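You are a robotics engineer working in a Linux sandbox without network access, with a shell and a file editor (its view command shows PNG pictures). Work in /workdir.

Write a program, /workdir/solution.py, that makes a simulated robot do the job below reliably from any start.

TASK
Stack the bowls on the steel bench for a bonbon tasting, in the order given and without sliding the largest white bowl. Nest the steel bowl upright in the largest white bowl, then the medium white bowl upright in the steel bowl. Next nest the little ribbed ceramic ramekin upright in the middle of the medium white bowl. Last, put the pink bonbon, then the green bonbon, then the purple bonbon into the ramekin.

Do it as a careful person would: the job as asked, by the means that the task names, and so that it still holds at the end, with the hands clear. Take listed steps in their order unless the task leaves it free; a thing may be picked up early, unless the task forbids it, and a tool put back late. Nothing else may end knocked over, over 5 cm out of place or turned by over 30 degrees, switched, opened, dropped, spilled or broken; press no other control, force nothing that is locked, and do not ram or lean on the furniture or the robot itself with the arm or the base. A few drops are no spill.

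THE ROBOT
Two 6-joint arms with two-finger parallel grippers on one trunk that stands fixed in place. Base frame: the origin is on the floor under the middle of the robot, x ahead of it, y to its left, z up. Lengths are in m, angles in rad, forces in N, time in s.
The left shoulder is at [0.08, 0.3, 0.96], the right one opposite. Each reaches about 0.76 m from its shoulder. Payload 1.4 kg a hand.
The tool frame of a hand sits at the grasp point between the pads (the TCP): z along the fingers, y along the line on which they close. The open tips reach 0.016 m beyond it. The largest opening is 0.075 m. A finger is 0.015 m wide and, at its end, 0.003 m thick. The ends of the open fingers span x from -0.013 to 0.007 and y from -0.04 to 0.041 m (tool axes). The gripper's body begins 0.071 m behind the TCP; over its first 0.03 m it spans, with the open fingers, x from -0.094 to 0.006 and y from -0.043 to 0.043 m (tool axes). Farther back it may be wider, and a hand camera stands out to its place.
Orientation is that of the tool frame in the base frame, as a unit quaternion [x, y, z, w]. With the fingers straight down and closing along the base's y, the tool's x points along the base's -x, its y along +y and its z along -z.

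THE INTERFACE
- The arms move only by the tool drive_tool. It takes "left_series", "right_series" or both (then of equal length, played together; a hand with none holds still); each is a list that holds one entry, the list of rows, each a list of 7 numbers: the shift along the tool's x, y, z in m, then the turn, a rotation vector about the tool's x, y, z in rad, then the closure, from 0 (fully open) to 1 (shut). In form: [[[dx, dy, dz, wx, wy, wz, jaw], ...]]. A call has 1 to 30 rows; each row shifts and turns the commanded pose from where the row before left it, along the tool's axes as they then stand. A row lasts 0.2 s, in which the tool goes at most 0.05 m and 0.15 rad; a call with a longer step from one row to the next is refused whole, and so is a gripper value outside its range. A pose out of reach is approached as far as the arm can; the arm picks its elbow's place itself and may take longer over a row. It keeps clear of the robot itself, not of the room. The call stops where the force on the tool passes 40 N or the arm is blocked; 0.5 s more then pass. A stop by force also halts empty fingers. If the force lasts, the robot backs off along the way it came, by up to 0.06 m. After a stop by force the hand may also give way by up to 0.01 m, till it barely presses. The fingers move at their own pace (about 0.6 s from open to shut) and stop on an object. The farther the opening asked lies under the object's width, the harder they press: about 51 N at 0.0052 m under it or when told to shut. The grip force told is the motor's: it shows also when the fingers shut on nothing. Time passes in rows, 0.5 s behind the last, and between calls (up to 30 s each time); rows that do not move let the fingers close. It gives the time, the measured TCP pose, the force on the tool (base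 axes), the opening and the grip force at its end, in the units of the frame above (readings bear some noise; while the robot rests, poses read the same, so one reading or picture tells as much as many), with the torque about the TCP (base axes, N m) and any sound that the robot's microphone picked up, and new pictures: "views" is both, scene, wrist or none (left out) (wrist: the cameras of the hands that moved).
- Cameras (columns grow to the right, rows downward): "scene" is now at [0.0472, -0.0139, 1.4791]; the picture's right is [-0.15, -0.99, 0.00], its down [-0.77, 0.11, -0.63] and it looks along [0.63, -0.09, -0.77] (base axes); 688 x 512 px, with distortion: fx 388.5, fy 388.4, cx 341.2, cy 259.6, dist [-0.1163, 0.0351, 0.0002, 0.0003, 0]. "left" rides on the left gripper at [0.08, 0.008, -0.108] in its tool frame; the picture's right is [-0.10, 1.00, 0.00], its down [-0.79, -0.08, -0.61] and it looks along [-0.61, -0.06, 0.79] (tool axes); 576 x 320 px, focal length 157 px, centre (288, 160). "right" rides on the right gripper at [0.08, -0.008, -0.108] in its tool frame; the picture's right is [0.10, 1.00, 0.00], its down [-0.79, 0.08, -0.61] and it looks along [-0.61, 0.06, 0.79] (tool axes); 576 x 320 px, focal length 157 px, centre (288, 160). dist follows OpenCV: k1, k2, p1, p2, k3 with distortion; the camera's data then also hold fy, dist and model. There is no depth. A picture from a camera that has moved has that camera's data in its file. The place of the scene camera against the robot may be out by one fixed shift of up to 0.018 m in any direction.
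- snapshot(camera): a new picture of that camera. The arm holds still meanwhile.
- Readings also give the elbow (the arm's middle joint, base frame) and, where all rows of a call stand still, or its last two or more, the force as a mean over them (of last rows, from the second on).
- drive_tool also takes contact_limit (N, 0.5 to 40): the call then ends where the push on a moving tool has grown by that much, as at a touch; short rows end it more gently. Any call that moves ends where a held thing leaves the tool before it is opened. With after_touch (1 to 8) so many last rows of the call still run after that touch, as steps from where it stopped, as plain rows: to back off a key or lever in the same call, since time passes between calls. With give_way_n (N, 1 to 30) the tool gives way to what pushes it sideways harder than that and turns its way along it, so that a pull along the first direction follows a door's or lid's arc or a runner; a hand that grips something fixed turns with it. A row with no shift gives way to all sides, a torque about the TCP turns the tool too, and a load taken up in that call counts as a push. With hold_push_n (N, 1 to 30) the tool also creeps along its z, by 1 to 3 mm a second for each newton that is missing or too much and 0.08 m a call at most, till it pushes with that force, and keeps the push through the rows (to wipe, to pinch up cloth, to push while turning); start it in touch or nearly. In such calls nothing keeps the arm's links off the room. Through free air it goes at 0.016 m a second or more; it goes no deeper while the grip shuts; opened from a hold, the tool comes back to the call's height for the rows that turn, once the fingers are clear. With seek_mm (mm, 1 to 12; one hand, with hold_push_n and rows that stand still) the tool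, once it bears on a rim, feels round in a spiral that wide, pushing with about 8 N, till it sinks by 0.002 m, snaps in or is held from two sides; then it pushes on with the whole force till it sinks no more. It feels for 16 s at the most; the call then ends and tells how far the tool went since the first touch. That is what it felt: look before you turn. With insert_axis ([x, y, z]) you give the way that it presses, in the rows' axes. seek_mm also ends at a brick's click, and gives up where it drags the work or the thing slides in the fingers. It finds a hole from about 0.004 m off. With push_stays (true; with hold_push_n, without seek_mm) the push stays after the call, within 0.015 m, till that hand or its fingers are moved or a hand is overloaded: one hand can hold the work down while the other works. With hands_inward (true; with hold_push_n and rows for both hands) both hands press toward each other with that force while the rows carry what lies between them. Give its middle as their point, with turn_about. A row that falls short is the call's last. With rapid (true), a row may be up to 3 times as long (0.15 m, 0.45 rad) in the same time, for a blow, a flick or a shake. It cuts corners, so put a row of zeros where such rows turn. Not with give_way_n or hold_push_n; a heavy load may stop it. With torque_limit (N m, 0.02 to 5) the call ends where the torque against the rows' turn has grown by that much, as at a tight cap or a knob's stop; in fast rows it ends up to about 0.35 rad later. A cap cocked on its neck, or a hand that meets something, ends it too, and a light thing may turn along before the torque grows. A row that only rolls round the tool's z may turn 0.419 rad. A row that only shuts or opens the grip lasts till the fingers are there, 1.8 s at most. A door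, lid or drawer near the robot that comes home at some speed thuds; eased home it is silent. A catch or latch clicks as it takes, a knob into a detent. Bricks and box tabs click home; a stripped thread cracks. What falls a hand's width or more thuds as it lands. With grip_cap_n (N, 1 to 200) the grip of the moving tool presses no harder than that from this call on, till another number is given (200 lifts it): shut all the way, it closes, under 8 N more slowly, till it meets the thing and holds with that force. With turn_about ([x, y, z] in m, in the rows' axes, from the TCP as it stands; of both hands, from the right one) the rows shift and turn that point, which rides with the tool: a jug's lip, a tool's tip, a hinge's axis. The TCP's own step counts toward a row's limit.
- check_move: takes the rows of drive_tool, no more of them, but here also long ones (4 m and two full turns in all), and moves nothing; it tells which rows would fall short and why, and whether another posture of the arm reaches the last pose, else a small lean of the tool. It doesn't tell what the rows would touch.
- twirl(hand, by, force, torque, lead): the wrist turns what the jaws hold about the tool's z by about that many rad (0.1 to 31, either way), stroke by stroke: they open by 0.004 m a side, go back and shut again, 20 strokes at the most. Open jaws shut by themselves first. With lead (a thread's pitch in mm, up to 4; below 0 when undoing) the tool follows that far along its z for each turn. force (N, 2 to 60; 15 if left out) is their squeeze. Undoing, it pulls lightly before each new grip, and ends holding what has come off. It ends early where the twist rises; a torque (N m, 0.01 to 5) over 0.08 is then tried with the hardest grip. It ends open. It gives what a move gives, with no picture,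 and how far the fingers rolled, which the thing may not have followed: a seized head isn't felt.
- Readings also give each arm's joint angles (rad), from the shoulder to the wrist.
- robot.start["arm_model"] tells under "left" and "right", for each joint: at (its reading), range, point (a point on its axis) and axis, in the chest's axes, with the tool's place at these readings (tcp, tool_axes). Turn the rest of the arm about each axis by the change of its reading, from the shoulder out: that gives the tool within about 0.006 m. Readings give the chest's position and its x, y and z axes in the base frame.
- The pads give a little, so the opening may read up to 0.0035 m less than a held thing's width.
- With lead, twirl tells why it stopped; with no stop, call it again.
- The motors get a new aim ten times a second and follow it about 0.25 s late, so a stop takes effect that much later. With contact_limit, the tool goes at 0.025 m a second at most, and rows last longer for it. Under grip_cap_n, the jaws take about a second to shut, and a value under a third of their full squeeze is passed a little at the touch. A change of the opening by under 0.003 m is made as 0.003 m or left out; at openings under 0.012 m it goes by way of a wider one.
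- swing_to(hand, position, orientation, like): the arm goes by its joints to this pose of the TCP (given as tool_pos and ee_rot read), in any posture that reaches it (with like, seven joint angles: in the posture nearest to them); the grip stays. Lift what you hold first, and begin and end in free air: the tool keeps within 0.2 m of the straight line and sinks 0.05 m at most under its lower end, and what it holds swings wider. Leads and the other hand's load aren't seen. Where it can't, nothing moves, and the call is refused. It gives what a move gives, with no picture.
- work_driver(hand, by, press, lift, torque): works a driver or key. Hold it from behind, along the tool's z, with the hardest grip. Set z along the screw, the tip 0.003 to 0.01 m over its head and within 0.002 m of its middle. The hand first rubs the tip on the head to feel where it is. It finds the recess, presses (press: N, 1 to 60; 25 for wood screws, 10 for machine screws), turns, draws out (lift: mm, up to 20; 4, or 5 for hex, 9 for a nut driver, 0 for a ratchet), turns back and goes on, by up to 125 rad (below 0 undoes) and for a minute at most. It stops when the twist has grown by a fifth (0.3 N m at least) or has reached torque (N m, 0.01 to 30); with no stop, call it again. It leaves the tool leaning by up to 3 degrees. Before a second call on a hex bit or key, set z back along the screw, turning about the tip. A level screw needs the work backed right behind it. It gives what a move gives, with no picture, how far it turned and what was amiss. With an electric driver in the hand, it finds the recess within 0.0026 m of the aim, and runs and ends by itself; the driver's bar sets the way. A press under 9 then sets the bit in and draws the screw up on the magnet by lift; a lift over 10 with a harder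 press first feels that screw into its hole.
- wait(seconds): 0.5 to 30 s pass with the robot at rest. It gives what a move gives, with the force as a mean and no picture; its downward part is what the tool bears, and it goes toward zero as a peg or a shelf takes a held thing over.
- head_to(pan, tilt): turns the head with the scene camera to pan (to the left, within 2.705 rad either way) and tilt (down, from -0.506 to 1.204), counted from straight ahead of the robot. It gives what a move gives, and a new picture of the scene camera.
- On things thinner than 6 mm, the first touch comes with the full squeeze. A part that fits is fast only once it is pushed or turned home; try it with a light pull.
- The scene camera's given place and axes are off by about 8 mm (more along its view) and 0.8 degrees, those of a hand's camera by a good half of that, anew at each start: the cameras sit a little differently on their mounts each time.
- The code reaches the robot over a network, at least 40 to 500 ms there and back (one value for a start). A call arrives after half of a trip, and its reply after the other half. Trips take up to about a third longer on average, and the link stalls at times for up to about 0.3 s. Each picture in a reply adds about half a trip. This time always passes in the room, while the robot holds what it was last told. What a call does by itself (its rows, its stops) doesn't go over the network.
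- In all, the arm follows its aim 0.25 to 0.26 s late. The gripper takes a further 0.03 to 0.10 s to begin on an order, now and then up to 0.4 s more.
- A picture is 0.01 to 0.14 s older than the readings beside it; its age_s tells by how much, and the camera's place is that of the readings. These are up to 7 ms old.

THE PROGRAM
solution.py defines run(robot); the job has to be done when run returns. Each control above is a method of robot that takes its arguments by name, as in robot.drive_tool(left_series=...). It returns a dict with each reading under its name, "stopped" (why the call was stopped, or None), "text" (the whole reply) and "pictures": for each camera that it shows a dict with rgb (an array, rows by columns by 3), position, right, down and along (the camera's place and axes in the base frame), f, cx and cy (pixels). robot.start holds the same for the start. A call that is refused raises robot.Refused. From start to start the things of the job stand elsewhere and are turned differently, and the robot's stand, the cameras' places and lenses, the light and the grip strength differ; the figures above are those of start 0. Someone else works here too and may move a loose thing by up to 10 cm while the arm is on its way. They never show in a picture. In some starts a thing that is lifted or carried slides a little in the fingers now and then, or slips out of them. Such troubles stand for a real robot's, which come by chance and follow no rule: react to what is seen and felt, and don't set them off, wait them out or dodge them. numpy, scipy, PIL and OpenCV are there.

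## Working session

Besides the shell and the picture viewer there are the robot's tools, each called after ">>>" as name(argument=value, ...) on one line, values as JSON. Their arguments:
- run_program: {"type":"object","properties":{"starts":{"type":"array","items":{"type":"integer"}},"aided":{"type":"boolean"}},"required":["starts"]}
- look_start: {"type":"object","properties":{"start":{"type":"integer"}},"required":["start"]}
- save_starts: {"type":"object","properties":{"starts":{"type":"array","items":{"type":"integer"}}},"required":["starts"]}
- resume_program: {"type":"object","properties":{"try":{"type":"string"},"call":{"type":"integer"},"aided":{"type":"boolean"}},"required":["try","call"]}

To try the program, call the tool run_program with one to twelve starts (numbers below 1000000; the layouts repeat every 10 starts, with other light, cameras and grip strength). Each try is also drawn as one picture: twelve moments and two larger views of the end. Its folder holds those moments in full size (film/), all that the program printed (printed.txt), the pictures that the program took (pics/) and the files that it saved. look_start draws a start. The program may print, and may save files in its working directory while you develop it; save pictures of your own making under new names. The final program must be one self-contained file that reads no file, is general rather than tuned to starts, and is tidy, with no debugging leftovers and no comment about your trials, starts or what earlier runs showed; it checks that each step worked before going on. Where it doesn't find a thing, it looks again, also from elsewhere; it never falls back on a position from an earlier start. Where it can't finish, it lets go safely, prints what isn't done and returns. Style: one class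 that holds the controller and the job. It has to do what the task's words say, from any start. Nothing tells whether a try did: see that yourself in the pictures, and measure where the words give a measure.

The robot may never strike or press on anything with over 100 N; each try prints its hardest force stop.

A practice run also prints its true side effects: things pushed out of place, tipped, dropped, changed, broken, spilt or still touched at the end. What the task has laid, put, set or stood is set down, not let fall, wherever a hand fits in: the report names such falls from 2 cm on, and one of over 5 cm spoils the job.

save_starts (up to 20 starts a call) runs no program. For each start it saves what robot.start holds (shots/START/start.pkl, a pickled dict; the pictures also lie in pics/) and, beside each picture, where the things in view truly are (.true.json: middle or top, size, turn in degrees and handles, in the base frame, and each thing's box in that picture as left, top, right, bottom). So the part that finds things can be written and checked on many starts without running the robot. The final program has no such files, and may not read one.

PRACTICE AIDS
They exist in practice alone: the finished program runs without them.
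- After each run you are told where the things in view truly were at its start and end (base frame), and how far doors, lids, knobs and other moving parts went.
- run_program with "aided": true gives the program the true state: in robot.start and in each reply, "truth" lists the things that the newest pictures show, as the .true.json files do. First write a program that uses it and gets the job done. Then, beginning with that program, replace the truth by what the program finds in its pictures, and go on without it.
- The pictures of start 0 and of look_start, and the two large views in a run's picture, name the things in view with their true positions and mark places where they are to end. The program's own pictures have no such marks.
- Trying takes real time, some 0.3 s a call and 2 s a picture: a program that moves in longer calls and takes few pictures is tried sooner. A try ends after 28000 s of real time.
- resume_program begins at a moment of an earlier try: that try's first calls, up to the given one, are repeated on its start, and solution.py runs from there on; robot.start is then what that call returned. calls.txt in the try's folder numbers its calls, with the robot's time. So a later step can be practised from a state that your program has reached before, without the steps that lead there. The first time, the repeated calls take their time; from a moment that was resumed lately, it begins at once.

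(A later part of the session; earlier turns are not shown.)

```bash
cd /workdir/dev; ls; wc -l src/*; cat build.sh; cat src/a_head.py
```

```text
an1.py
an2.py
build.sh
chk.py
col.py
crop.py
crop2.py
fing.py
fric.py
kin.py
lib.py
prof.py
prof2.py
prof3.py
prof4.py
res4.pkl
rim.py
show.py
slog.py
src
src_v1
study.py
t_plan.py
t_survey.py
vis.py
  417 src/a_head.py
  398 src/b_see.py
  444 src/c_act.py
   67 src/d_dev.py
   16 src/x_exp.py
 1342 total
#!/bin/bash
cd /workdir/dev
if [ "$1" = clean ]; then cat src/a_head.py src/b_see.py src/c_act.py > ../solution.py; else cat src/a_head.py src/b_see.py src/c_act.py src/d_dev.py > ../solution.py; fi
python -m py_compile ../solution.py && wc -l ../solution.py; rm -rf ../__pycache__
"""Nests a steel bowl, a white bowl and a ramekin in a large bowl, then lays three bonbons in the ramekin.

One Kalman filter holds the places of the things together with the errors of the arms and cameras; each look fits the
things' outlines to the pictures. Grips are planned on a height map of the bench, and the soft joints are servoed to
their aims with their friction and load allowed for.
"""
from collections import Counter
from functools import partial
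from types import SimpleNamespace

import cv2
import numpy as np
from scipy.ndimage import maximum_filter, maximum_filter1d
from scipy.spatial.transform import Rotation

X, Y, Z = np.eye(3)
ZERO = np.zeros(3)
MM = 0.001
BENCH = 0.9
MAP_SIZE = np.array([1200, 2200])
SIDE = {'left': 1, 'right': -1}
OTHER = {'left': 'right', 'right': 'left'}
TRIES = 8

# The arm: link lengths, the TCP in the last joint's axes, and for each joint the range used, its dead band and how far
# it gives per N m. Near full stretch, STRETCH is a change of the joints that hardly moves the hand.
UPPER_ARM, FOREARM, WRIST, ELBOW_OFFSET = 0.264, 0.2523, 0.074, 0.24
TCP = np.array([0.044, 0, 0.1663])
LIMITS = np.array([[-2.4, 2.4], [-1.45, 1.98], [0.61, 2.95], [-1.46, 1.46], [0.12, 3.02], [-1.98, 1.98]])
DEAD_BAND = np.array([3, 12, 5, 4, 3.5, 2]) * 0.001
SOFTNESS = np.array([0.0125, 0.0125, 0.0125, 0.067, 0.067, 0.067])
STRETCH = np.array([0, 1, -2, 1, 0, 0])

# The hand, in tool axes: the lowest corner of a slanted finger and the edges that the hand's camera sees of one finger.
WIDEST, RELEASE = 0.075, 0.005
CORNER = np.array([0.005, 0, 0.0135])
FINGER_EDGES = (
    np.array([(6, 1.4, 10.3), (6.3, 6.1, -15.2), (5.8, 15.5, -36.1), (6.6, 21.2, -52.2)]) * MM,
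    np.array([(-10.6, 0, 12.3), (-27.8, 0, -12.3), (-46.7, 0, -41.5)]) * MM,
)


def shape(profile, wall=0, floor=0, pinch=29, bite=8, hue=None):
    """A round thing, given in mm: its outer (radius, height) from the top down, the thickness of a bowl's wall and
    floor, the width and the depth at which the fingers take it, and a bonbon's range of hues in degrees."""
    profile = np.array(profile) * MM
    return SimpleNamespace(profile=profile, radius=profile[:, 0].max(), height=profile[0, 1], foot=profile[-1, 0],
                           wall=wall * MM, floor=floor * MM, pinch=pinch * MM, bite=bite * MM, hue=hue,
                           gape=0.05 if hue else 0.032)


LARGE, STEEL, MEDIUM, RAMEKIN = BOWLS = 'large white bowl', 'steel bowl', 'medium white bowl', 'ramekin'
PINK, GREEN, PURPLE = BONBONS = 'pink bonbon', 'green bonbon', 'purple bonbon'
SHAPES = {
    LARGE: shape([(99.6, 86), (95.3, 64.5), (89.5, 43), (84.6, 30.1), (73.5, 17.2), (60.7, 6.9), (52, 0)],
                 wall=3, floor=7),
    STEEL: shape([(85, 75), (80.4, 57), (75.8, 38), (71.6, 26.6), (62.2, 15.2), (46.2, 6.1), (42, 0)],
                 wall=2, floor=6.5, pinch=4.5, bite=14),
    MEDIUM: shape([(74.8, 71.5), (71.9, 53.2), (67.5, 35.5), (63.6, 24.8), (54.6, 14.2), (40, 5.7), (37, 0)],
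                  wall=3, floor=7.5, pinch=5, bite=13),
    RAMEKIN: shape([(45, 46), (44, 20), (43, 0)], wall=4, floor=8, pinch=8, bite=13),
    PINK: shape([(14, 15), (14.5, 14), (14.5, 0)], hue=(327, 371)),
    GREEN: shape([(0.5, 24), (15.2, 6), (15.2, 0)], hue=(68, 132)),
    PURPLE: shape([(0.1, 19), (4.7, 18), (8.4, 15.6), (12.4, 10), (14.1, 5), (14.6, 0)], hue=(260, 314)),
}
STRAY_HUE = 24, 56
STEPS = {STEEL: LARGE, MEDIUM: STEEL, RAMEKIN: MEDIUM, PINK: RAMEKIN, GREEN: RAMEKIN, PURPLE: RAMEKIN}


# Geometry. Poses are 4 x 4 matrices; these functions also take stacks of them.

def unit(v):
    return v / np.maximum(np.linalg.norm(v, axis=-1, keepdims=True), 1e-12)


def rigid(turn=ZERO, shift=ZERO):
    """The pose with this rotation vector and this origin."""
    turn, shift = np.broadcast_arrays(np.asarray(turn, float), np.asarray(shift, float))
    pose = np.zeros(turn.shape[:-1] + (4, 4))
    pose[..., :3, :3] = Rotation.from_rotvec(turn.reshape(-1, 3).copy()).as_matrix().reshape(turn.shape + (3,))
    pose[..., :3, 3] = shift
    pose[..., 3, 3] = 1
    return pose


def along(axis, amount):
    return np.multiply.outer(amount, axis)


def from_axes(x, y, z, origin):
    pose = np.eye(4)
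    pose[:3] = np.array([x, y, z, origin], float).T
    pose[:3, :3] = Rotation.from_matrix(pose[:3, :3]).as_matrix()
    return pose


def inverse(pose):
    result = np.swapaxes(pose, -1, -2).copy()
    result[..., :3, 3] = -(result[..., :3, :3] @ pose[..., :3, 3:])[..., 0]
    result[..., 3, :3] = 0
    return result


def apply(pose, points):
    return points @ np.swapaxes(pose[..., :3, :3], -1, -2) + pose[..., None, :3, 3]


def turned(pose, turn, pivot):
    """The pose after a turn about a point, both in base axes."""
    return rigid(turn, pivot) @ rigid(shift=-pivot) @ pose


def raised(pose, height):
    return rigid(shift=along(Z, height)) @ pose


def backed_off(pose, distance):
    """A hand's pose after drawing up and back within the plane between its fingers."""
    return pose @ rigid(shift=distance * unit(unit(pose[2, :3] * [1, 0, 1]) - 0.4 * Z))


def difference(a, b):
    """The turn and the shift that lead from pose a to pose b, in a's axes."""
    step = inverse(a) @ b
    return Rotation.from_matrix(step[:3, :3]).as_rotvec(), step[:3, 3]


def between(a, b, step=0.025):
    """Poses along the straight way from a to b, without a."""
    turn, shift = difference(a, b)
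    count = int(max(np.linalg.norm(shift) / step, np.linalg.norm(turn) / 0.14)) + 1
    part = np.arange(1, count + 1) / count
    return a @ rigid(along(turn, part), along(shift, part))


def ring(radius, height, angles):
    radius, height, angles = np.broadcast_arrays(radius, height, angles)
    return np.stack([radius * np.cos(angles), radius * np.sin(angles), height], -1)


def circle(count):
    return np.arange(count) * 2 * np.pi / count


def derivative(function, point):
    """A function's value and its slope along each of the point's entries."""
    values = function(point + np.vstack([np.zeros(len(point)), 1e-5 * np.eye(len(point))]))
    return values[0], np.moveaxis(values[1:] - values[0], 0, -1) / 1e-5


def cell(points):
    """The row and the column of the height map over these points."""
    index = np.clip(np.rint(points[..., :2] / MM).astype(int) + [0, MAP_SIZE[1] // 2], 0, MAP_SIZE - 1)
    return index[..., 0], index[..., 1]


def clearing_rise(poses, points, relief):
    """How far each pose has to be raised for these points to clear the height map."""
    parts = (apply(part, points) for part in np.array_split(poses, len(poses) // 1000 + 1))
    return np.concatenate([(relief[cell(part)] - part[..., 2]).max(-1) for part in parts])


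# The arm and the hand.

def arm_base(hand):
    return np.array([0.06, 0.3 * SIDE[hand], 0.96])


def span(hand, points):
    return np.linalg.norm(points[..., :2] - arm_base(hand)[:2], axis=-1)


def within_reach(points):
    return (np.minimum(span('left', points), span('right', points)) < 0.77) & (points[..., 0] > 0.4)


def outward(hand, point):
    """The level direction from an arm's base to a point."""
    return unit((point - arm_base(hand)) * [1, 1, 0])


def arm_frames(hand, q):
    """The frames of shoulder, elbow, wrist, last joint and TCP at these joint angles."""
    side = SIDE[hand]
    yaw, lift, bend, pitch, swivel, roll = np.moveaxis(q, -1, 0)
    shoulder = rigid(along(Z, -side * yaw), arm_base(hand)) @ rigid(along(Y, lift), 0.02 * X)
    elbow = shoulder @ rigid(along(Y, bend - ELBOW_OFFSET), UPPER_ARM * Z)
    wrist = elbow @ rigid(along(Y, pitch + ELBOW_OFFSET), FOREARM * Z)
    last = wrist @ rigid(along(X, side * (np.pi / 2 - swivel)), WRIST * Z) @ rigid(along(Z, -side * roll))
    return shoulder, elbow, wrist, last, last @ rigid(shift=TCP)


def arm_joints(hand, pose):
    """The joint angles for a TCP pose; out of reach, the elbow's angle comes out below its range."""
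    side, axes = SIDE[hand], pose[..., :3, :3]
    last = pose[..., :3, 3] - axes @ TCP - arm_base(hand)
    yaw = np.arctan2(last[..., 1], last[..., 0])
    cos, sin = np.cos(yaw)[..., None], np.sin(yaw)[..., None]
    ahead = cos * axes[..., 0, :] + sin * axes[..., 1, :]
    across = cos * axes[..., 1, :] - sin * axes[..., 0, :]
    lean = (np.arctan2(ahead[..., 2], axes[..., 2, 2]) + 1) % (2 * np.pi) - 1
    out = np.hypot(last[..., 0], last[..., 1]) - WRIST * np.sin(lean) - 0.02
    up = last[..., 2] - WRIST * np.cos(lean)
    stretch = (out ** 2 + up ** 2 - UPPER_ARM ** 2 - FOREARM ** 2) / (2 * UPPER_ARM * FOREARM)
    bend = np.where(stretch > 1, 1 - stretch, np.arccos(np.clip(stretch, -1, 1)))
    lift = np.arctan2(out, up) - np.arctan2(FOREARM * np.sin(bend), UPPER_ARM + FOREARM * np.cos(bend))
    swivel = np.pi / 2 + side * np.arcsin(np.clip(across[..., 2], -1, 1))
    roll = -side * np.arctan2(across[..., 0], across[..., 1])
    return np.stack([-side * yaw, lift, bend + ELBOW_OFFSET, lean - lift - bend - ELBOW_OFFSET, swivel, roll], -1)


def pointing(position, heading, pitch):
    """A TCP pose whose fingers lean out from straight down by pitch, toward this heading, and close level."""
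    return rigid(heading * Z, position) @ rigid((np.pi - pitch) * Y)


def parking_pose(hand):
    return pointing([0.25, 0.55 * SIDE[hand], 1.1], SIDE[hand] * np.pi / 4, np.pi / 6)


def finger_points(opening):
    """Points on the faces of both fingers, closest together near the tips."""
    z = np.array([16, 12, 8, 4, 0, -4, -8, -12, -16, -21, -26, -31, -36, -42, -48, -55, -62, -71]) * MM
    thickness = np.interp(-z, np.array([-16, 15, 36, 52]) * MM, np.array([2.5, 6, 15.5, 21]) * MM)
    under, upper = np.minimum(0.007, CORNER.sum() - z), 0.68 * z - 0.019
    faces = (0, 0), (0, 0.5), (0, 1), (0.2, 1), (0.5, 0), (0.5, 1), (1, 0), (1, 0.5)
    one = np.vstack([np.c_[under + a * (upper - under), opening / 2 + b * thickness, z] for a, b in faces])
    return np.vstack([one, one * [1, -1, 1]])


def camera_stalk(hand):
    """Points along the stalk of a hand's camera; the last is the middle of the camera's body."""
    return np.linspace([-0.015, 0, -0.125], [0.087, 0.009 * SIDE[hand], -0.117], 11)


def hand_points(hand, opening):
    """Points on the fingers, around the underside of the gripper's body and around its camera."""
    body = [(x, y, z) for x in (0.01, -0.04) for y in np.linspace(-0.05, 0.05, 7) for z in (-0.07, -0.087, -0.104)]
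    stalk = camera_stalk(hand)[:, None] + ring(0.01, [0.008, -0.008] * 2, circle(4))
    ball = np.vstack([ring(np.cos(a), np.sin(a), circle(8)) for a in np.linspace(-1.2, 1.2, 5)])
    return np.vstack([finger_points(opening), body, camera_stalk(hand)[-1] + 0.023 * ball, stalk.reshape(-1, 3)])


# The things.

def skin(thing):
    """Points on a thing's outside."""
    radii, heights = thing.profile[::-1].T
    return np.vstack([ring(np.interp(height, heights, radii), height, circle(16 if thing.hue else 36))
                      for height in np.linspace(0, thing.height, 7)])


def grips_on(thing):
    """The hand's poses, in the thing's axes, for taking a bowl by the side of its rim or a bonbon by its flanks."""
    bite = thing.bite
    if thing.hue:
        down, corner, senses = -Z, MM * Z, (1,)
    else:
        (radius, height), (lower_radius, lower_height) = thing.profile[:2]
        down, senses = unit(np.array([lower_radius - radius, 0, lower_height - height])), (1, -1)
        corner = np.array([radius - thing.wall / 2, 0, height]) + bite * down
    poses = []
    for pitch in np.radians(np.arange(28, 65, 4)):
        cos, sin = np.cos(pitch), np.sin(pitch)
        overhang = bite * sin / cos - min(bite * cos / sin, 0.015 * cos)
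        for sense in senses:
            x, z = sin * down - cos * sense * Y, cos * down + sin * sense * Y
            poses.append(from_axes(x, np.cross(z, x), z, corner + 0.4 * overhang * sense * Y) @ rigid(shift=-CORNER))
    return np.array(poses)


def outline(thing, eye, step):
    """Points and tangents of a thing's silhouette and a bowl's rim as seen from the eye, all in the thing's axes."""
    profile, facing = thing.profile, np.arctan2(eye[1], eye[0])
    slope = np.diff(profile[:, 0]) / np.diff(profile[:, 1])
    grazing = np.arccos(np.clip((profile[:-1, 0] + slope * (eye[2] - profile[:-1, 1])) / np.hypot(*eye[:2]), -1, 1))
    curves = []
    if thing.wall:
        from_above = eye[2] > thing.height + 0.004
        angles = np.linspace(-1, 1, 61) * (np.pi if from_above else grazing[0])
        inner_edge = np.clip(2 * np.cos(angles) + 0.5, 0, 1) * from_above
        curves.append(ring(thing.radius - thing.wall * inner_edge, thing.height, facing + angles))
    corners = np.array([(angle, *profile[i + end]) for i, angle in enumerate(grazing) for end in (0, 1)])
    grazed = np.flatnonzero(np.sin(corners[:, 0]) > 1e-6)
    if len(grazed):
        corners = corners[max(grazed[0] - 1, 0):grazed[-1] + 2]
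        place = np.linspace(0, len(corners) - 1, 8 * len(corners))
        angle, radius, height = (np.interp(place, np.arange(len(corners)), column) for column in corners.T)
        curves += [ring(radius, height, facing + sense * angle) for sense in (1, -1)]
    points, tangents = sample(curves, step)
    clear_of_shadow = points[:, 2] > 0.11 * thing.height
    return points[clear_of_shadow], tangents[clear_of_shadow]


def sample(curves, step):
    """Evenly spaced points on some polylines, and the tangents there."""
    points, tangents = [np.zeros((0, 3))], [np.zeros((0, 3))]
    for curve in curves:
        length = np.r_[0, np.cumsum(np.linalg.norm(np.diff(curve, axis=0), axis=1))]
        place = np.arange(step / 2, length[-1], step)
        behind, here, ahead = (np.stack([np.interp(place + shift, length, column) for column in curve.T], -1)
                               for shift in (-MM, 0, MM))
        points.append(here)
        tangents.append(unit(ahead - behind))
    return np.vstack(points), np.vstack(tangents)


def behind_wall(thing, points, eye):
    """Which points a bowl hides from the eye, all in the bowl's axes."""
    sight = unit(eye - points)
    nearest = -((points - Z * thing.height / 2) * sight).sum(1)
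    reach = np.maximum(nearest[:, None] + np.linspace(-1.15, 1.15, 40) * thing.radius, 0)
    ray = points[:, None] + np.minimum(reach, np.linalg.norm(eye - points, axis=1)[:, None])[..., None] * sight[:, None]
    wall = np.interp(ray[..., 2], thing.profile[::-1, 1], thing.profile[::-1, 0], left=0)
    inside = np.hypot(ray[..., 0], ray[..., 1]) < wall
    below_rim = ray[:, 1:, 2] + ray[:, :-1, 2] < 2 * thing.height + 0.002
    return ((inside[:, 1:] != inside[:, :-1]) & below_rim).any(1)


def top_heights(thing, margin):
    """The height of a thing's upper surface at each mm from its axis, widened by the margin."""
    radius, (outer, height) = np.arange(0, thing.radius + margin + 2 * MM, MM), thing.profile.T
    if thing.hue:
        top = np.interp(radius, outer[:-1], height[:-1])
    else:
        top = np.maximum(np.interp(radius, outer[::-1] - thing.wall, height[::-1]), thing.floor)
    top[radius > thing.radius] = -1
    return maximum_filter1d(top, 2 * round(margin / MM) + 1)


# The pictures.

def make_view(camera, picture):
    """A picture with its lens, its gradients, its hues and the distance to the nearest edge of each direction."""
    rgb = picture['rgb'].astype(np.float32)
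    soft = cv2.GaussianBlur(16 * np.sqrt(rgb + 8), (0, 0), 0.8)
    dx, dy = cv2.Sobel(soft, -1, 1, 0) / 8, cv2.Sobel(soft, -1, 0, 1) / 8
    xx, yy, xy = (dx * dx).mean(-1), (dy * dy).mean(-1), (dx * dy).mean(-1)
    strength, normal = np.sqrt(xx + yy), np.arctan2(2 * xy, xx - yy) / 2
    grain = max(np.percentile(strength, 30), 0.25)
    edges = cv2.Canny(*((40 * strength * part(normal)).astype(np.int16) for part in (np.cos, np.sin)),
                      80 * grain, 160 * grain, L2gradient=True) > 0
    distance = [cv2.distanceTransform((~edges | (np.abs(np.sin(normal - angle)) > 0.34)).astype(np.uint8),
                                      cv2.DIST_L2, 3) for angle in circle(12) / 2]
    grey = rgb.mean(-1)
    light = (grey >= np.percentile(grey, 50)) & (rgb.max(-1) < 250)
    white = np.median(rgb[light] / grey[light][:, None], axis=0) if light.any() else np.ones(3, np.float32)
    hsv = cv2.cvtColor(cv2.GaussianBlur(rgb, (0, 0), 0.7) / white / 255, cv2.COLOR_RGB2HSV)
    patches = {name: blobs(hsv, *SHAPES[name].hue) for name in BONBONS}
    patches[PINK] = [blob for blob in patches[PINK] if blob.saturation < 0.5]
    return SimpleNamespace(
        camera=camera, size=np.array(rgb.shape[1::-1]), dx=dx, dy=dy, grain=grain, distance=np.array(distance),
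        hsv=hsv, blobs=patches,
        focal=np.array([picture['f'], picture.get('fy', picture['f'])]),
        centre=np.array([picture['cx'], picture['cy']]), dist=np.array(picture.get('dist', np.zeros(5)), float))


def camera_pose(picture):
    return from_axes(picture['right'], picture['down'], picture['along'], picture['position'])


def to_pixels(view, points):
    flat = points[..., :2] / np.maximum(points[..., 2:], MM)
    square = np.minimum(flat[..., :1] ** 2 + flat[..., 1:] ** 2, 3)
    return flat * (1 + view.dist[0] * square + view.dist[1] * square ** 2) * view.focal + view.centre


def to_ray(view, pixel):
    flat = cv2.undistortPoints(((pixel - view.centre) / view.focal).reshape(1, 1, 2), np.eye(3), view.dist)
    return np.r_[flat.ravel(), 1]


def edge_distance(view, pixels, normals):
    """How far each pixel lies from an edge with about this normal."""
    direction = np.rint(np.arctan2(normals[..., 1], normals[..., 0]) * 12 / np.pi).astype(int) % 12
    index = np.clip(np.rint(pixels).astype(int), 0, view.size - 1)
    return view.distance[direction, index[..., 1], index[..., 0]]


def nearest_edges(view, pixels, normals, reach):
    """For each pixel the offset along its normal to the best edge within reach, and that edge's clarity (0 to 1)."""
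    offsets = np.arange(-reach, reach + 0.1, 0.5)
    line = (pixels[:, None] + offsets[:, None] * normals[:, None]).astype(np.float32)
    dx, dy = (cv2.remap(image, line[..., 0], line[..., 1], cv2.INTER_CUBIC) for image in (view.dx, view.dy))
    nx, ny = normals.T[:, :, None, None]
    across, lengthwise = (np.sqrt((part ** 2).mean(-1)) for part in (dx * nx + dy * ny, dx * ny - dy * nx))
    before, here, after = across[:, :-2], across[:, 1:-1], across[:, 2:]
    clarity = np.maximum(across - 1.5 * lengthwise - view.grain, 0)[:, 1:-1] * (here >= np.maximum(before, after))
    best = np.arange(len(pixels)), np.argmax(np.sqrt(clarity) * np.exp(-(offsets[1:-1] / reach) ** 2 * 2), axis=1)
    fine = 0.25 * (before - after)[best] / np.minimum((before + after - 2 * here)[best], -1e-6)
    return offsets[1:-1][best[1]] + np.clip(fine, -0.5, 0.5), clarity[best] / (clarity[best] + 3 * view.grain)


def patch(pixels):
    """The middle and the area of the hull of some pixels."""
    moments = cv2.moments(cv2.convexHull(pixels.astype(np.float32)))
    if moments['m00'] < 1:
        return pixels.mean(0), 1.0
    return np.array([moments['m10'], moments['m01']]) / moments['m00'], moments['m00']


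def blobs(hsv, low, high):
    """The patches with hues in this range, less their pale reflections, each with its middle, area and saturation."""
    hues, saturation, value = np.moveaxis(hsv, -1, 0)
    mask = ((hues - low) % 360 < high - low) & (saturation > 0.19) & (saturation * value > 0.018)
    mask = cv2.morphologyEx(mask.astype(np.uint8), cv2.MORPH_OPEN, np.ones((3, 3), np.uint8))
    count, labels, boxes, _ = cv2.connectedComponentsWithStats(mask)
    found = []
    for label in range(1, count):
        left, top, width, height, size = boxes[label]
        if size >= 12:
            box = np.s_[top:top + height, left:left + width]
            own = labels[box] == label
            typical = np.median(saturation[box][own])
            middle, area = patch(np.argwhere(own & (saturation[box] > 0.78 * typical))[:, ::-1] + [left, top])
            found.append(SimpleNamespace(middle=middle, area=area + 2 * area ** 0.5, saturation=typical))
    return found
```

```bash
cd /workdir/dev; cat src/b_see.py
```

```text
class BowlStacker:
    """Holds what is known of the robot and the bench, drives the arms and does the job.

    A step that does not go as planned raises RuntimeError; the job then looks anew and goes on from what it finds.
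    """

    def __init__(self, robot):
        self.robot = robot
        names = ['scene', *SHAPES] + [hand + part for hand in SIDE for part in ('', ' joints', ' camera')]
        self.slot = {name: slice(6 * i, 6 * i + 6) for i, name in enumerate(names)}
        self.state = np.zeros(6 * len(names))
        self.covariance = np.zeros((len(self.state),) * 2)
        self.frames, self.strays, self.footprints = {}, [], []
        self.handled, self.passed_on, self.laid = set(), set(), set()
        self.head = None
        self.arms = {hand: SimpleNamespace(q=None, command=None, bias=np.zeros(6), closure=0.0, opening=WIDEST,
                                           goal=None, parked=False, calibrated=False) for hand in SIDE}
        self.read(robot.start)
        self.attach('scene', None, camera_pose(robot.start['pictures']['scene']))
        self.doubt('scene', 0.009, 0.009)
        for hand in SIDE:
            tool = arm_frames(hand, self.arms[hand].q)[-1]
            self.attach(hand + ' camera', hand, inverse(tool) @ camera_pose(robot.start['pictures'][hand]))
            self.doubt(hand + ' camera', 0.005, 0.003)
            self.doubt_arm(hand)

    # What is known: each frame hangs on a parent, with a small correction that is part of the filter's state.

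    def attach(self, name, parent, before, after=rigid()):
        self.frames[name] = SimpleNamespace(parent=parent, before=before, after=after)
        slot = self.slot[name]
        self.state[slot] = self.covariance[slot] = self.covariance[:, slot] = 0

    def doubt(self, name, turn, shift):
        """Adds this much uncertainty to a frame."""
        slot = self.slot[name]
        self.covariance[slot, slot] += np.diag(np.r_[turn * np.ones(3), shift * np.ones(3)] ** 2)

    def doubt_arm(self, hand):
        """The joints may be off by some degrees, but so that the TCP is off by millimetres only."""
        self.doubt(hand + ' joints', 0.04, 0.04)
        self.doubt(hand, 0.015, 0.01)
        q = arm_joints(hand, pointing([0.55, 0.2 * SIDE[hand], 1.0], 0, 0.8))
        slope = derivative(lambda state: self.hand_pose(hand, q, state)[..., :3, 3], self.state)[1]
        self.covariance = self.solve(slope / 0.01, np.zeros(3))[1]

    def hand_pose(self, hand, q, state):
        error = state[..., self.slot[hand]]
        return arm_frames(hand, q + state[..., self.slot[hand + ' joints']])[-1] @ rigid(error[..., :3], error[..., 3:])

    def pose(self, name, state=None):
        """The true pose of a hand, a camera or a thing (at the middle of its foot)."""
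        state = self.state if state is None else state
        if name is None:
            return np.eye(4)
        if name in SIDE:
            return self.hand_pose(name, self.arms[name].q, state)
        frame, error = self.frames[name], state[..., self.slot[name]]
        return self.pose(frame.parent, state) @ frame.before @ rigid(error[..., :3], error[..., 3:]) @ frame.after

    def place_of(self, name):
        return self.pose(name)[:3, 3]

    def known(self, names=SHAPES):
        return [name for name in names if name in self.frames]

    def missing(self, names=SHAPES):
        return [name for name in names if name not in self.frames]

    def contents(self, parent):
        """The things in a bowl or a hand, or with None those on the bench."""
        return [name for name in self.known() if self.frames[name].parent == parent]

    def held(self, hand):
        return next(iter(self.contents(hand)), None)

    def carried(self, name):
        return name in SIDE or name is not None and self.carried(self.frames[name].parent)

    def forget(self, name):
        for other in self.contents(name):
            self.forget(other)
        self.frames.pop(name, None)

    def stand(self, name, place, spread=0.01):
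        """Notes that a thing stands on the bench."""
        self.attach(name, None, rigid(shift=[*place[:2], BENCH]))
        self.doubt(name, 0.002, np.array([spread, spread, 0.0003]))

    def nest(self, name, bowl, offset, spread):
        """Notes that a thing lies in a bowl, about this far from its middle."""
        level = rigid(shift=self.seat(bowl) + offset * [1, 1, 0])
        self.attach(name, bowl, inverse(self.pose(bowl)) @ level)
        self.doubt(name, 8 * spread * (name in BOWLS), np.array([spread, spread, 0.25 * spread]))

    def seat(self, target):
        """Where a thing's foot comes to rest: the target is a bowl or a spot on the bench."""
        return self.place_of(target) + SHAPES[target].floor * Z if isinstance(target, str) else target

    def root(self):
        values, vectors = np.linalg.eigh(self.covariance)
        return vectors * np.sqrt(np.maximum(values, 0))

    def solve(self, slope, misfit):
        """The state and its covariance after measurements of unit variance."""
        root = self.root()
        scaled = slope @ root
        gain = root @ np.linalg.inv(np.eye(len(root)) + scaled.T @ scaled)
        return self.state + gain @ (scaled.T @ misfit), gain @ root.T

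    def read(self, reply):
        """Takes in the readings; the arms' errors drift as they move."""
        for hand, arm in self.arms.items():
            tool = rigid(Rotation.from_quat(reply[hand + '_ee_rot']).as_rotvec(), reply[hand + '_tool_pos'])
            q = arm_joints(hand, tool)
            if arm.q is not None:
                drift = np.minimum(0.3 * np.abs(q - arm.q), 0.002) + 0.012 * np.abs(q - arm.q)
                self.doubt(hand + ' joints', drift[:3], drift[3:])
                self.doubt(hand, 0.3 * drift.max(), 0.1 * drift.max())
            arm.q, arm.opening = q, reply[hand + '_opening']

    # Fitting what is known to the pictures.

    def project(self, view, name, points, state):
        return to_pixels(view, apply(inverse(self.pose(view.camera, state)) @ self.pose(name, state), points))

    def point_at(self, view, pixel, height):
        """Where the ray through a pixel comes down to this height."""
        camera = self.pose(view.camera)
        ray = camera[:3, :3] @ to_ray(view, pixel)
        return camera[:3, 3] + ray * (height - camera[2, 3]) / min(ray[2], -1e-6)

    def robot_balls(self, state):
        """Centres and radii of balls that cover the arms."""
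        balls = []
        for hand, arm in self.arms.items():
            shoulder, elbow, wrist, _, _ = arm_frames(hand, arm.q + state[self.slot[hand + ' joints']])
            tool, fingers = self.pose(hand, state), finger_points(arm.opening)
            plate = [(x, y, z) for x in np.linspace(-0.085, -0.01, 5) for y in (-0.04, 0, 0.04) for z in (-0.07, -0.09)]
            parts = ((shoulder, np.linspace(ZERO, UPPER_ARM * Z, 8), 0.055),
                     (elbow, np.linspace(ZERO, [-0.058, 0, 0.014], 3), 0.055),
                     (elbow, np.linspace([-0.058, 0, 0.014], FOREARM * Z, 10), 0.052),
                     (wrist, np.linspace([0, 0, WRIST], [-0.075, 0, WRIST], 4), 0.045),
                     (tool, np.linspace([-0.044, 0, -0.11], -TCP, 4), 0.036),
                     (tool, np.array(plate), 0.02),
                     (tool, fingers, 0.003 - 0.08 * fingers[:, 2]),
                     (tool, camera_stalk(hand), np.r_[[0.009] * 10, 0.022]))
            balls += [np.c_[apply(frame, centres), radius * np.ones(len(centres))] for frame, centres, radius in parts]
        return np.vstack(balls)

    def in_sight(self, view, name, points, state, balls):
        """Which of a frame's points lie within the picture, with no bowl and no part of the robot in front."""
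        camera, points = self.pose(view.camera, state), apply(self.pose(name, state), points)
        eye, local = camera[:3, 3], apply(inverse(camera), points)
        pixels = to_pixels(view, local)
        seen = (local[:, 2] > 0.02) & (pixels > 4).all(1) & (pixels < view.size - 5).all(1)
        for bowl in self.known(BOWLS):
            if bowl != name:
                into_bowl = inverse(self.pose(bowl, state))
                seen &= ~behind_wall(SHAPES[bowl], apply(into_bowl, points), apply(into_bowl, eye[None])[0])
        if name not in SIDE:
            balls = balls[np.linalg.norm(balls[:, :3] - eye, axis=1) > 0.04]
            centres = balls[:, :3] - eye
            depth = unit(points - eye) @ centres.T
            covered = ((centres ** 2).sum(1) - depth ** 2 < balls[:, 3] ** 2) & (depth > 0)
            seen &= ~(covered & (depth < np.linalg.norm(points - eye, axis=1)[:, None] + 0.004)).any(1)
        return seen

    def contours(self, pairs, state):
        """The stretches of outline that should show in each view: of bowls, of the two round bonbons while they are
        out in the light, and of a hand's own fingers."""
        found, balls = [], self.robot_balls(state)
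        for view, name in pairs:
            if name in BOWLS or name in (GREEN, PURPLE) and self.frames[name].parent not in BOWLS:
                eye = (inverse(self.pose(name, state)) @ self.pose(view.camera, state))[:3, 3]
                points, tangents = outline(SHAPES[name], eye, max(4 * np.linalg.norm(eye) / view.focal[0], 0.003))
            elif view.camera == name + ' camera':
                edges = [edge + Y * self.arms[name].opening / 2 for edge in FINGER_EDGES]
                points, tangents = sample(edges + [edge * [1, -1, 1] for edge in edges], 0.003)
            else:
                continue
            seen = self.in_sight(view, name, points, state, balls)
            if seen.sum() >= 11:
                points, tangents = points[seen], tangents[seen]
                pixels, ahead = (self.project(view, name, at, state) for at in (points, points + tangents * MM))
                found.append(SimpleNamespace(view=view, name=name, share=seen.mean(), points=points, pixels=pixels,
                                             normals=unit(ahead - pixels)[:, ::-1] * [1, -1]))
        return found

    def normal_slope(self, contour, state):
        """How a contour's pixels move along their normals as the state changes."""
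        slope = derivative(partial(self.project, contour.view, contour.name, contour.points), state)[1]
        return np.einsum('nc,nck->nk', contour.normals, slope)

    def patches_in(self, bowl, view, name):
        """The patches of a bonbon's colour that show within a bowl's rim."""
        foot, thing = self.place_of(bowl), SHAPES[bowl]
        return [blob for blob in view.blobs[name] if blob.area > 20 and thing.radius - thing.wall
                > np.linalg.norm((self.point_at(view, blob.middle, foot[2] + thing.height) - foot)[:2])]

    def sightings(self, pairs, state):
        """For each bonbon that should show, how far off the patch of its colour lies, if there is one nearby."""
        found, balls = [], self.robot_balls(state)
        for view, name in pairs:
            if name not in BONBONS:
                continue
            points = skin(SHAPES[name])
            seen = self.in_sight(view, name, points, state, balls)
            if seen.mean() < 0.25:
                continue
            pixels, slope = derivative(partial(self.project, view, name, points), state)
            (middle, area), whole = patch(pixels[seen]), patch(pixels)[1]
            if area < max(0.35 * whole, 25):
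                continue
            sighting = SimpleNamespace(view=view, name=name, share=seen.mean() ** 2, slope=slope[seen].mean(0),
                                       misfit=None)
            for blob in sorted(view.blobs[name], key=lambda blob: blob.area):
                if 0.45 * area < blob.area < 1.7 * whole and np.linalg.norm(blob.middle - middle) < 2 + whole ** 0.5:
                    sighting.misfit = blob.middle - middle
                    sighting.noise = 0.4 + whole ** 0.5 * (0.03 + 0.25 * (1 - min(area, blob.area) / whole))
            found.append(sighting)
        return found

    def search(self, pairs):
        """The likely state whose outlines lie best on the pictures' edges, found by annealed sampling."""
        contours, root = self.contours([pair for pair in pairs if pair[1] not in BONBONS], self.state), self.root()
        if not contours:
            return self.state
        slope = np.vstack([self.normal_slope(contour, self.state) for contour in contours]) @ root
        _, pixels, directions = np.linalg.svd(slope / 10, full_matrices=False)
        directions, pixels = directions[pixels > 0.7], pixels[pixels > 0.7]
        if not len(pixels):
            return self.state
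        random = np.random.default_rng(0)
        draws = random.normal(size=(3000 if pixels[0] > 6 else 600, len(pixels))) * 1.2
        draws[0] = 0
        for blur in np.geomspace(np.clip(pixels[0] / 3, 2, 6), 1.2, 12 if pixels[0] > 6 else 6):
            states = self.state + draws @ directions @ root.T
            score = -0.5 * (draws ** 2).sum(1)
            for contour in contours:
                at = self.project(contour.view, contour.name, contour.points[::2], states)
                gap = edge_distance(contour.view, at, contour.normals[::2])
                score += (1 / (1 + (gap / blur) ** 2)).sum(1)
            best = draws[np.argsort(-score)[:40]]
            jitter = np.minimum(blur / pixels, 0.6) * random.uniform(0.2, 1.5, (800, 1))
            draws = np.vstack([best, np.repeat(best, 20, axis=0) + random.normal(size=jitter.shape) * jitter])
        return self.state + best[0] @ directions @ root.T

    def refine(self, pairs, state):
        """Pulls the outlines onto the nearest edges and the bonbons onto their patches: the state and its covariance.
        A bonbon's outline counts only once its patch has brought it near."""
        placed = [pair for pair in pairs if pair[1] not in BONBONS]
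        for reach in 4, 3, 2.5, 2.5:
            slopes, misfits = [np.zeros((1, len(state)))], [np.zeros(1)]
            for contour in self.contours(placed, state):
                offset, clarity = nearest_edges(contour.view, contour.pixels, contour.normals, reach)
                weight = np.sqrt(clarity / (1 + (3 * offset / reach) ** 2) / (1 + len(offset) / 25)) / 0.5
                slopes.append(self.normal_slope(contour, state) * weight[:, None])
                misfits.append(offset * weight)
            sightings = [sighting for sighting in self.sightings(pairs, state) if sighting.misfit is not None]
            slopes += [sighting.slope / sighting.noise for sighting in sightings]
            misfits += [sighting.misfit / sighting.noise for sighting in sightings]
            placed = [pair for pair in pairs if pair[1] not in BONBONS] + [(one.view, one.name) for one in sightings]
            slope = np.vstack(slopes)
            state, covariance = self.solve(slope, np.concatenate(misfits) + slope @ (state - self.state))
        return state, covariance

    def marks(self, pairs, state):
        """For each thing in each view: the share of it that is in sight, the part of that which the picture bears
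        out, and how far that is beyond chance."""
        contours = self.contours([pair for pair in pairs if pair[1] not in BONBONS], state)
        for mark in contours:
            mark.support = (edge_distance(mark.view, mark.pixels, mark.normals) < 1.2).mean()
            mark.weight = (mark.support - 0.3) * len(mark.pixels) ** 0.5
        sightings = self.sightings(pairs, state)
        for mark in sightings:
            mark.support = float(mark.misfit is not None and np.linalg.norm(mark.misfit) < 3 * mark.noise)
            mark.weight = 3 * mark.support
        return contours + sightings

    def fit(self, views, names):
        """Updates the state from the things that are about where they were expected. Gives for each thing the
        cameras that saw it, how well it fits, and whether it is clearly not there."""
        pairs, absent = [(view, name) for view in views for name in names], set()
        while True:
            state, covariance = self.refine(pairs, self.search(pairs))
            marks = self.marks(pairs, state)
            worst = min(marks, key=lambda mark: mark.support, default=None)
            if worst is None or worst.support >= 0.45:
                break
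            pairs = [(view, name) for view, name in pairs if view is not worst.view or name != worst.name]
            if worst.support < 0.35 and worst.share > 0.5:
                absent.add(worst.name)
        self.state, self.covariance = state, covariance
        verdicts = {}
        for name in self.known(names):
            own, parent = [mark for mark in marks if mark.name == name and mark.weight > 1.4], self.frames[name].parent
            cameras = {mark.view.camera for mark in own}
            if name in BONBONS and parent in BOWLS:
                cameras |= {view.camera for view in views if self.patches_in(parent, view, name)}
            verdicts[name] = SimpleNamespace(cameras=cameras, gone=name in absent and not cameras,
                                             support=max([mark.support for mark in own], default=0),
                                             weight=sum(mark.weight for mark in own))
        return verdicts

    def update(self, views, hands=()):
        """Fits all that is known to the views. A bowl in a bowl or a hand may have shifted there and gets a wider
        search if it fits badly; what is gone from its place, and is in no hand, is forgotten."""
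        for name in self.known():
            held = self.frames[name].parent in SIDE
            self.doubt(name, 0.015 * (held and name in BOWLS), 0.0015 if held else np.array([0.0005, 0.0005, 0]))
        verdicts = self.fit(views, self.known() + list(hands))
        for name in self.known(BOWLS):
            parent = self.frames[name].parent
            if parent in BOWLS and verdicts[name].gone or parent in SIDE and verdicts[name].support < 0.7:
                before = self.state.copy(), self.covariance.copy()
                self.doubt(name, 0.15, 0.008)
                wider = self.fit(views, self.known())
                if wider[name].weight > verdicts[name].weight + 0.8:
                    verdicts = wider
                else:
                    self.state, self.covariance = before
        for name, verdict in verdicts.items():
            if verdict.gone and name in self.frames and not self.carried(name):
                self.forget(name)
        return verdicts

    # Finding things.

    def gap_around(self, points, name):
        """How far a thing that stood at these points would be from the other things on the bench."""
        gaps = [np.linalg.norm(points[..., :2] - self.place_of(other)[:2], axis=-1) - SHAPES[other].radius
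                for other in self.contents(None) if other != name]
        return np.min(gaps + [np.ones(points.shape[:-1])], axis=0) - SHAPES[name].radius

    def find_bowl(self, view, name):
        """Searches the bench for a bowl's rim, then tries its whole outline at the best places and in its nest."""
        thing, pairs = SHAPES[name], [(view, name)]
        grid = np.stack(np.meshgrid(np.arange(0.4, 0.85, 0.004), np.arange(-0.8, 0.8, 0.004), [BENCH]), -1)[:, :, 0]
        free = within_reach(grid) & (self.gap_around(grid, name) > -0.035)
        rims = grid[free][:, None] + ring(thing.radius - thing.wall / 2, thing.height, circle(40))
        pixels = to_pixels(view, apply(inverse(self.pose(view.camera)), rims))
        normals = (np.roll(pixels, 1, axis=1) - np.roll(pixels, -1, axis=1))[..., ::-1] * [1, -1]
        score = np.zeros(free.shape)
        score[free] = (1 / (1 + (edge_distance(view, pixels, normals) / 1.5) ** 2)).mean(1)
        peaks = (score == maximum_filter(score, 7)) & free
        guesses = [partial(self.stand, name, place) for place in grid[peaks][np.argsort(-score[peaks])[:4]]]
        if name in self.handled:
            guesses += [partial(self.nest, name, bowl, ZERO, 0.01) for bowl in self.known(BOWLS[:BOWLS.index(name)])]
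        results = []
        for guess in guesses:
            guess()
            state, covariance = self.refine(pairs, self.search(pairs))
            weight = sum(mark.weight for mark in self.marks(pairs, state) if mark.support > 0.55)
            results.append((weight, self.frames.pop(name), state, covariance))
        best = max(results, key=lambda result: result[0])
        if best[0] > 2.3:
            _, self.frames[name], self.state, self.covariance = best

    def small_on_bench(self, view, patches):
        """The places of those patches that have a bonbon's size if they lie on the bench."""
        for blob in patches:
            place = self.point_at(view, blob.middle, BENCH + 0.008)
            depth = apply(inverse(self.pose(view.camera)), place[None])[0, 2]
            if within_reach(place) and 0.018 < np.sqrt(4 * blob.area / np.pi) * depth / view.focal[0] < 0.042:
                yield place

    def find_bonbon(self, view, name):
        """Searches for a bonbon's colour: in the bowls, if it has been handled, and on the bench."""
        for bowl in self.known(BOWLS)[::-1] if name in self.handled else ():
            patches, seat, around = self.patches_in(bowl, view, name), self.seat(bowl), SHAPES[bowl]
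            if patches:
                offset = self.point_at(view, max(patches, key=lambda blob: blob.area).middle, seat[2] + 0.012) - seat
                room = around.radius - around.wall - SHAPES[name].radius
                self.nest(name, bowl, offset * min(1, room / max(np.linalg.norm(offset[:2]), MM)), 0.005)
                return
        places = list(self.small_on_bench(view, view.blobs[name]))
        if places:
            self.stand(name, min(places, key=lambda place: place[0]))

    def find_missing(self, views):
        """Searches the last of these views for all that is not known, and for other sweets that are in the way."""
        view = views[-1]
        self.update(views)
        sought = self.missing()
        for name in sought:
            (self.find_bowl if name in BOWLS else self.find_bonbon)(view, name)
        if self.known(sought):
            self.update(views)
        for name in set(sought) & set(self.contents(None)):
            self.footprints += list(self.place_of(name) + ring(SHAPES[name].foot, 0, circle(12)))
        if view.camera == 'scene':
            for place in self.small_on_bench(view, blobs(view.hsv, *STRAY_HUE)):
                if self.gap_around(place, PURPLE) > -0.01:
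                    self.strays = [other for other in self.strays if np.linalg.norm(other - place) > 0.02] + [place]
```

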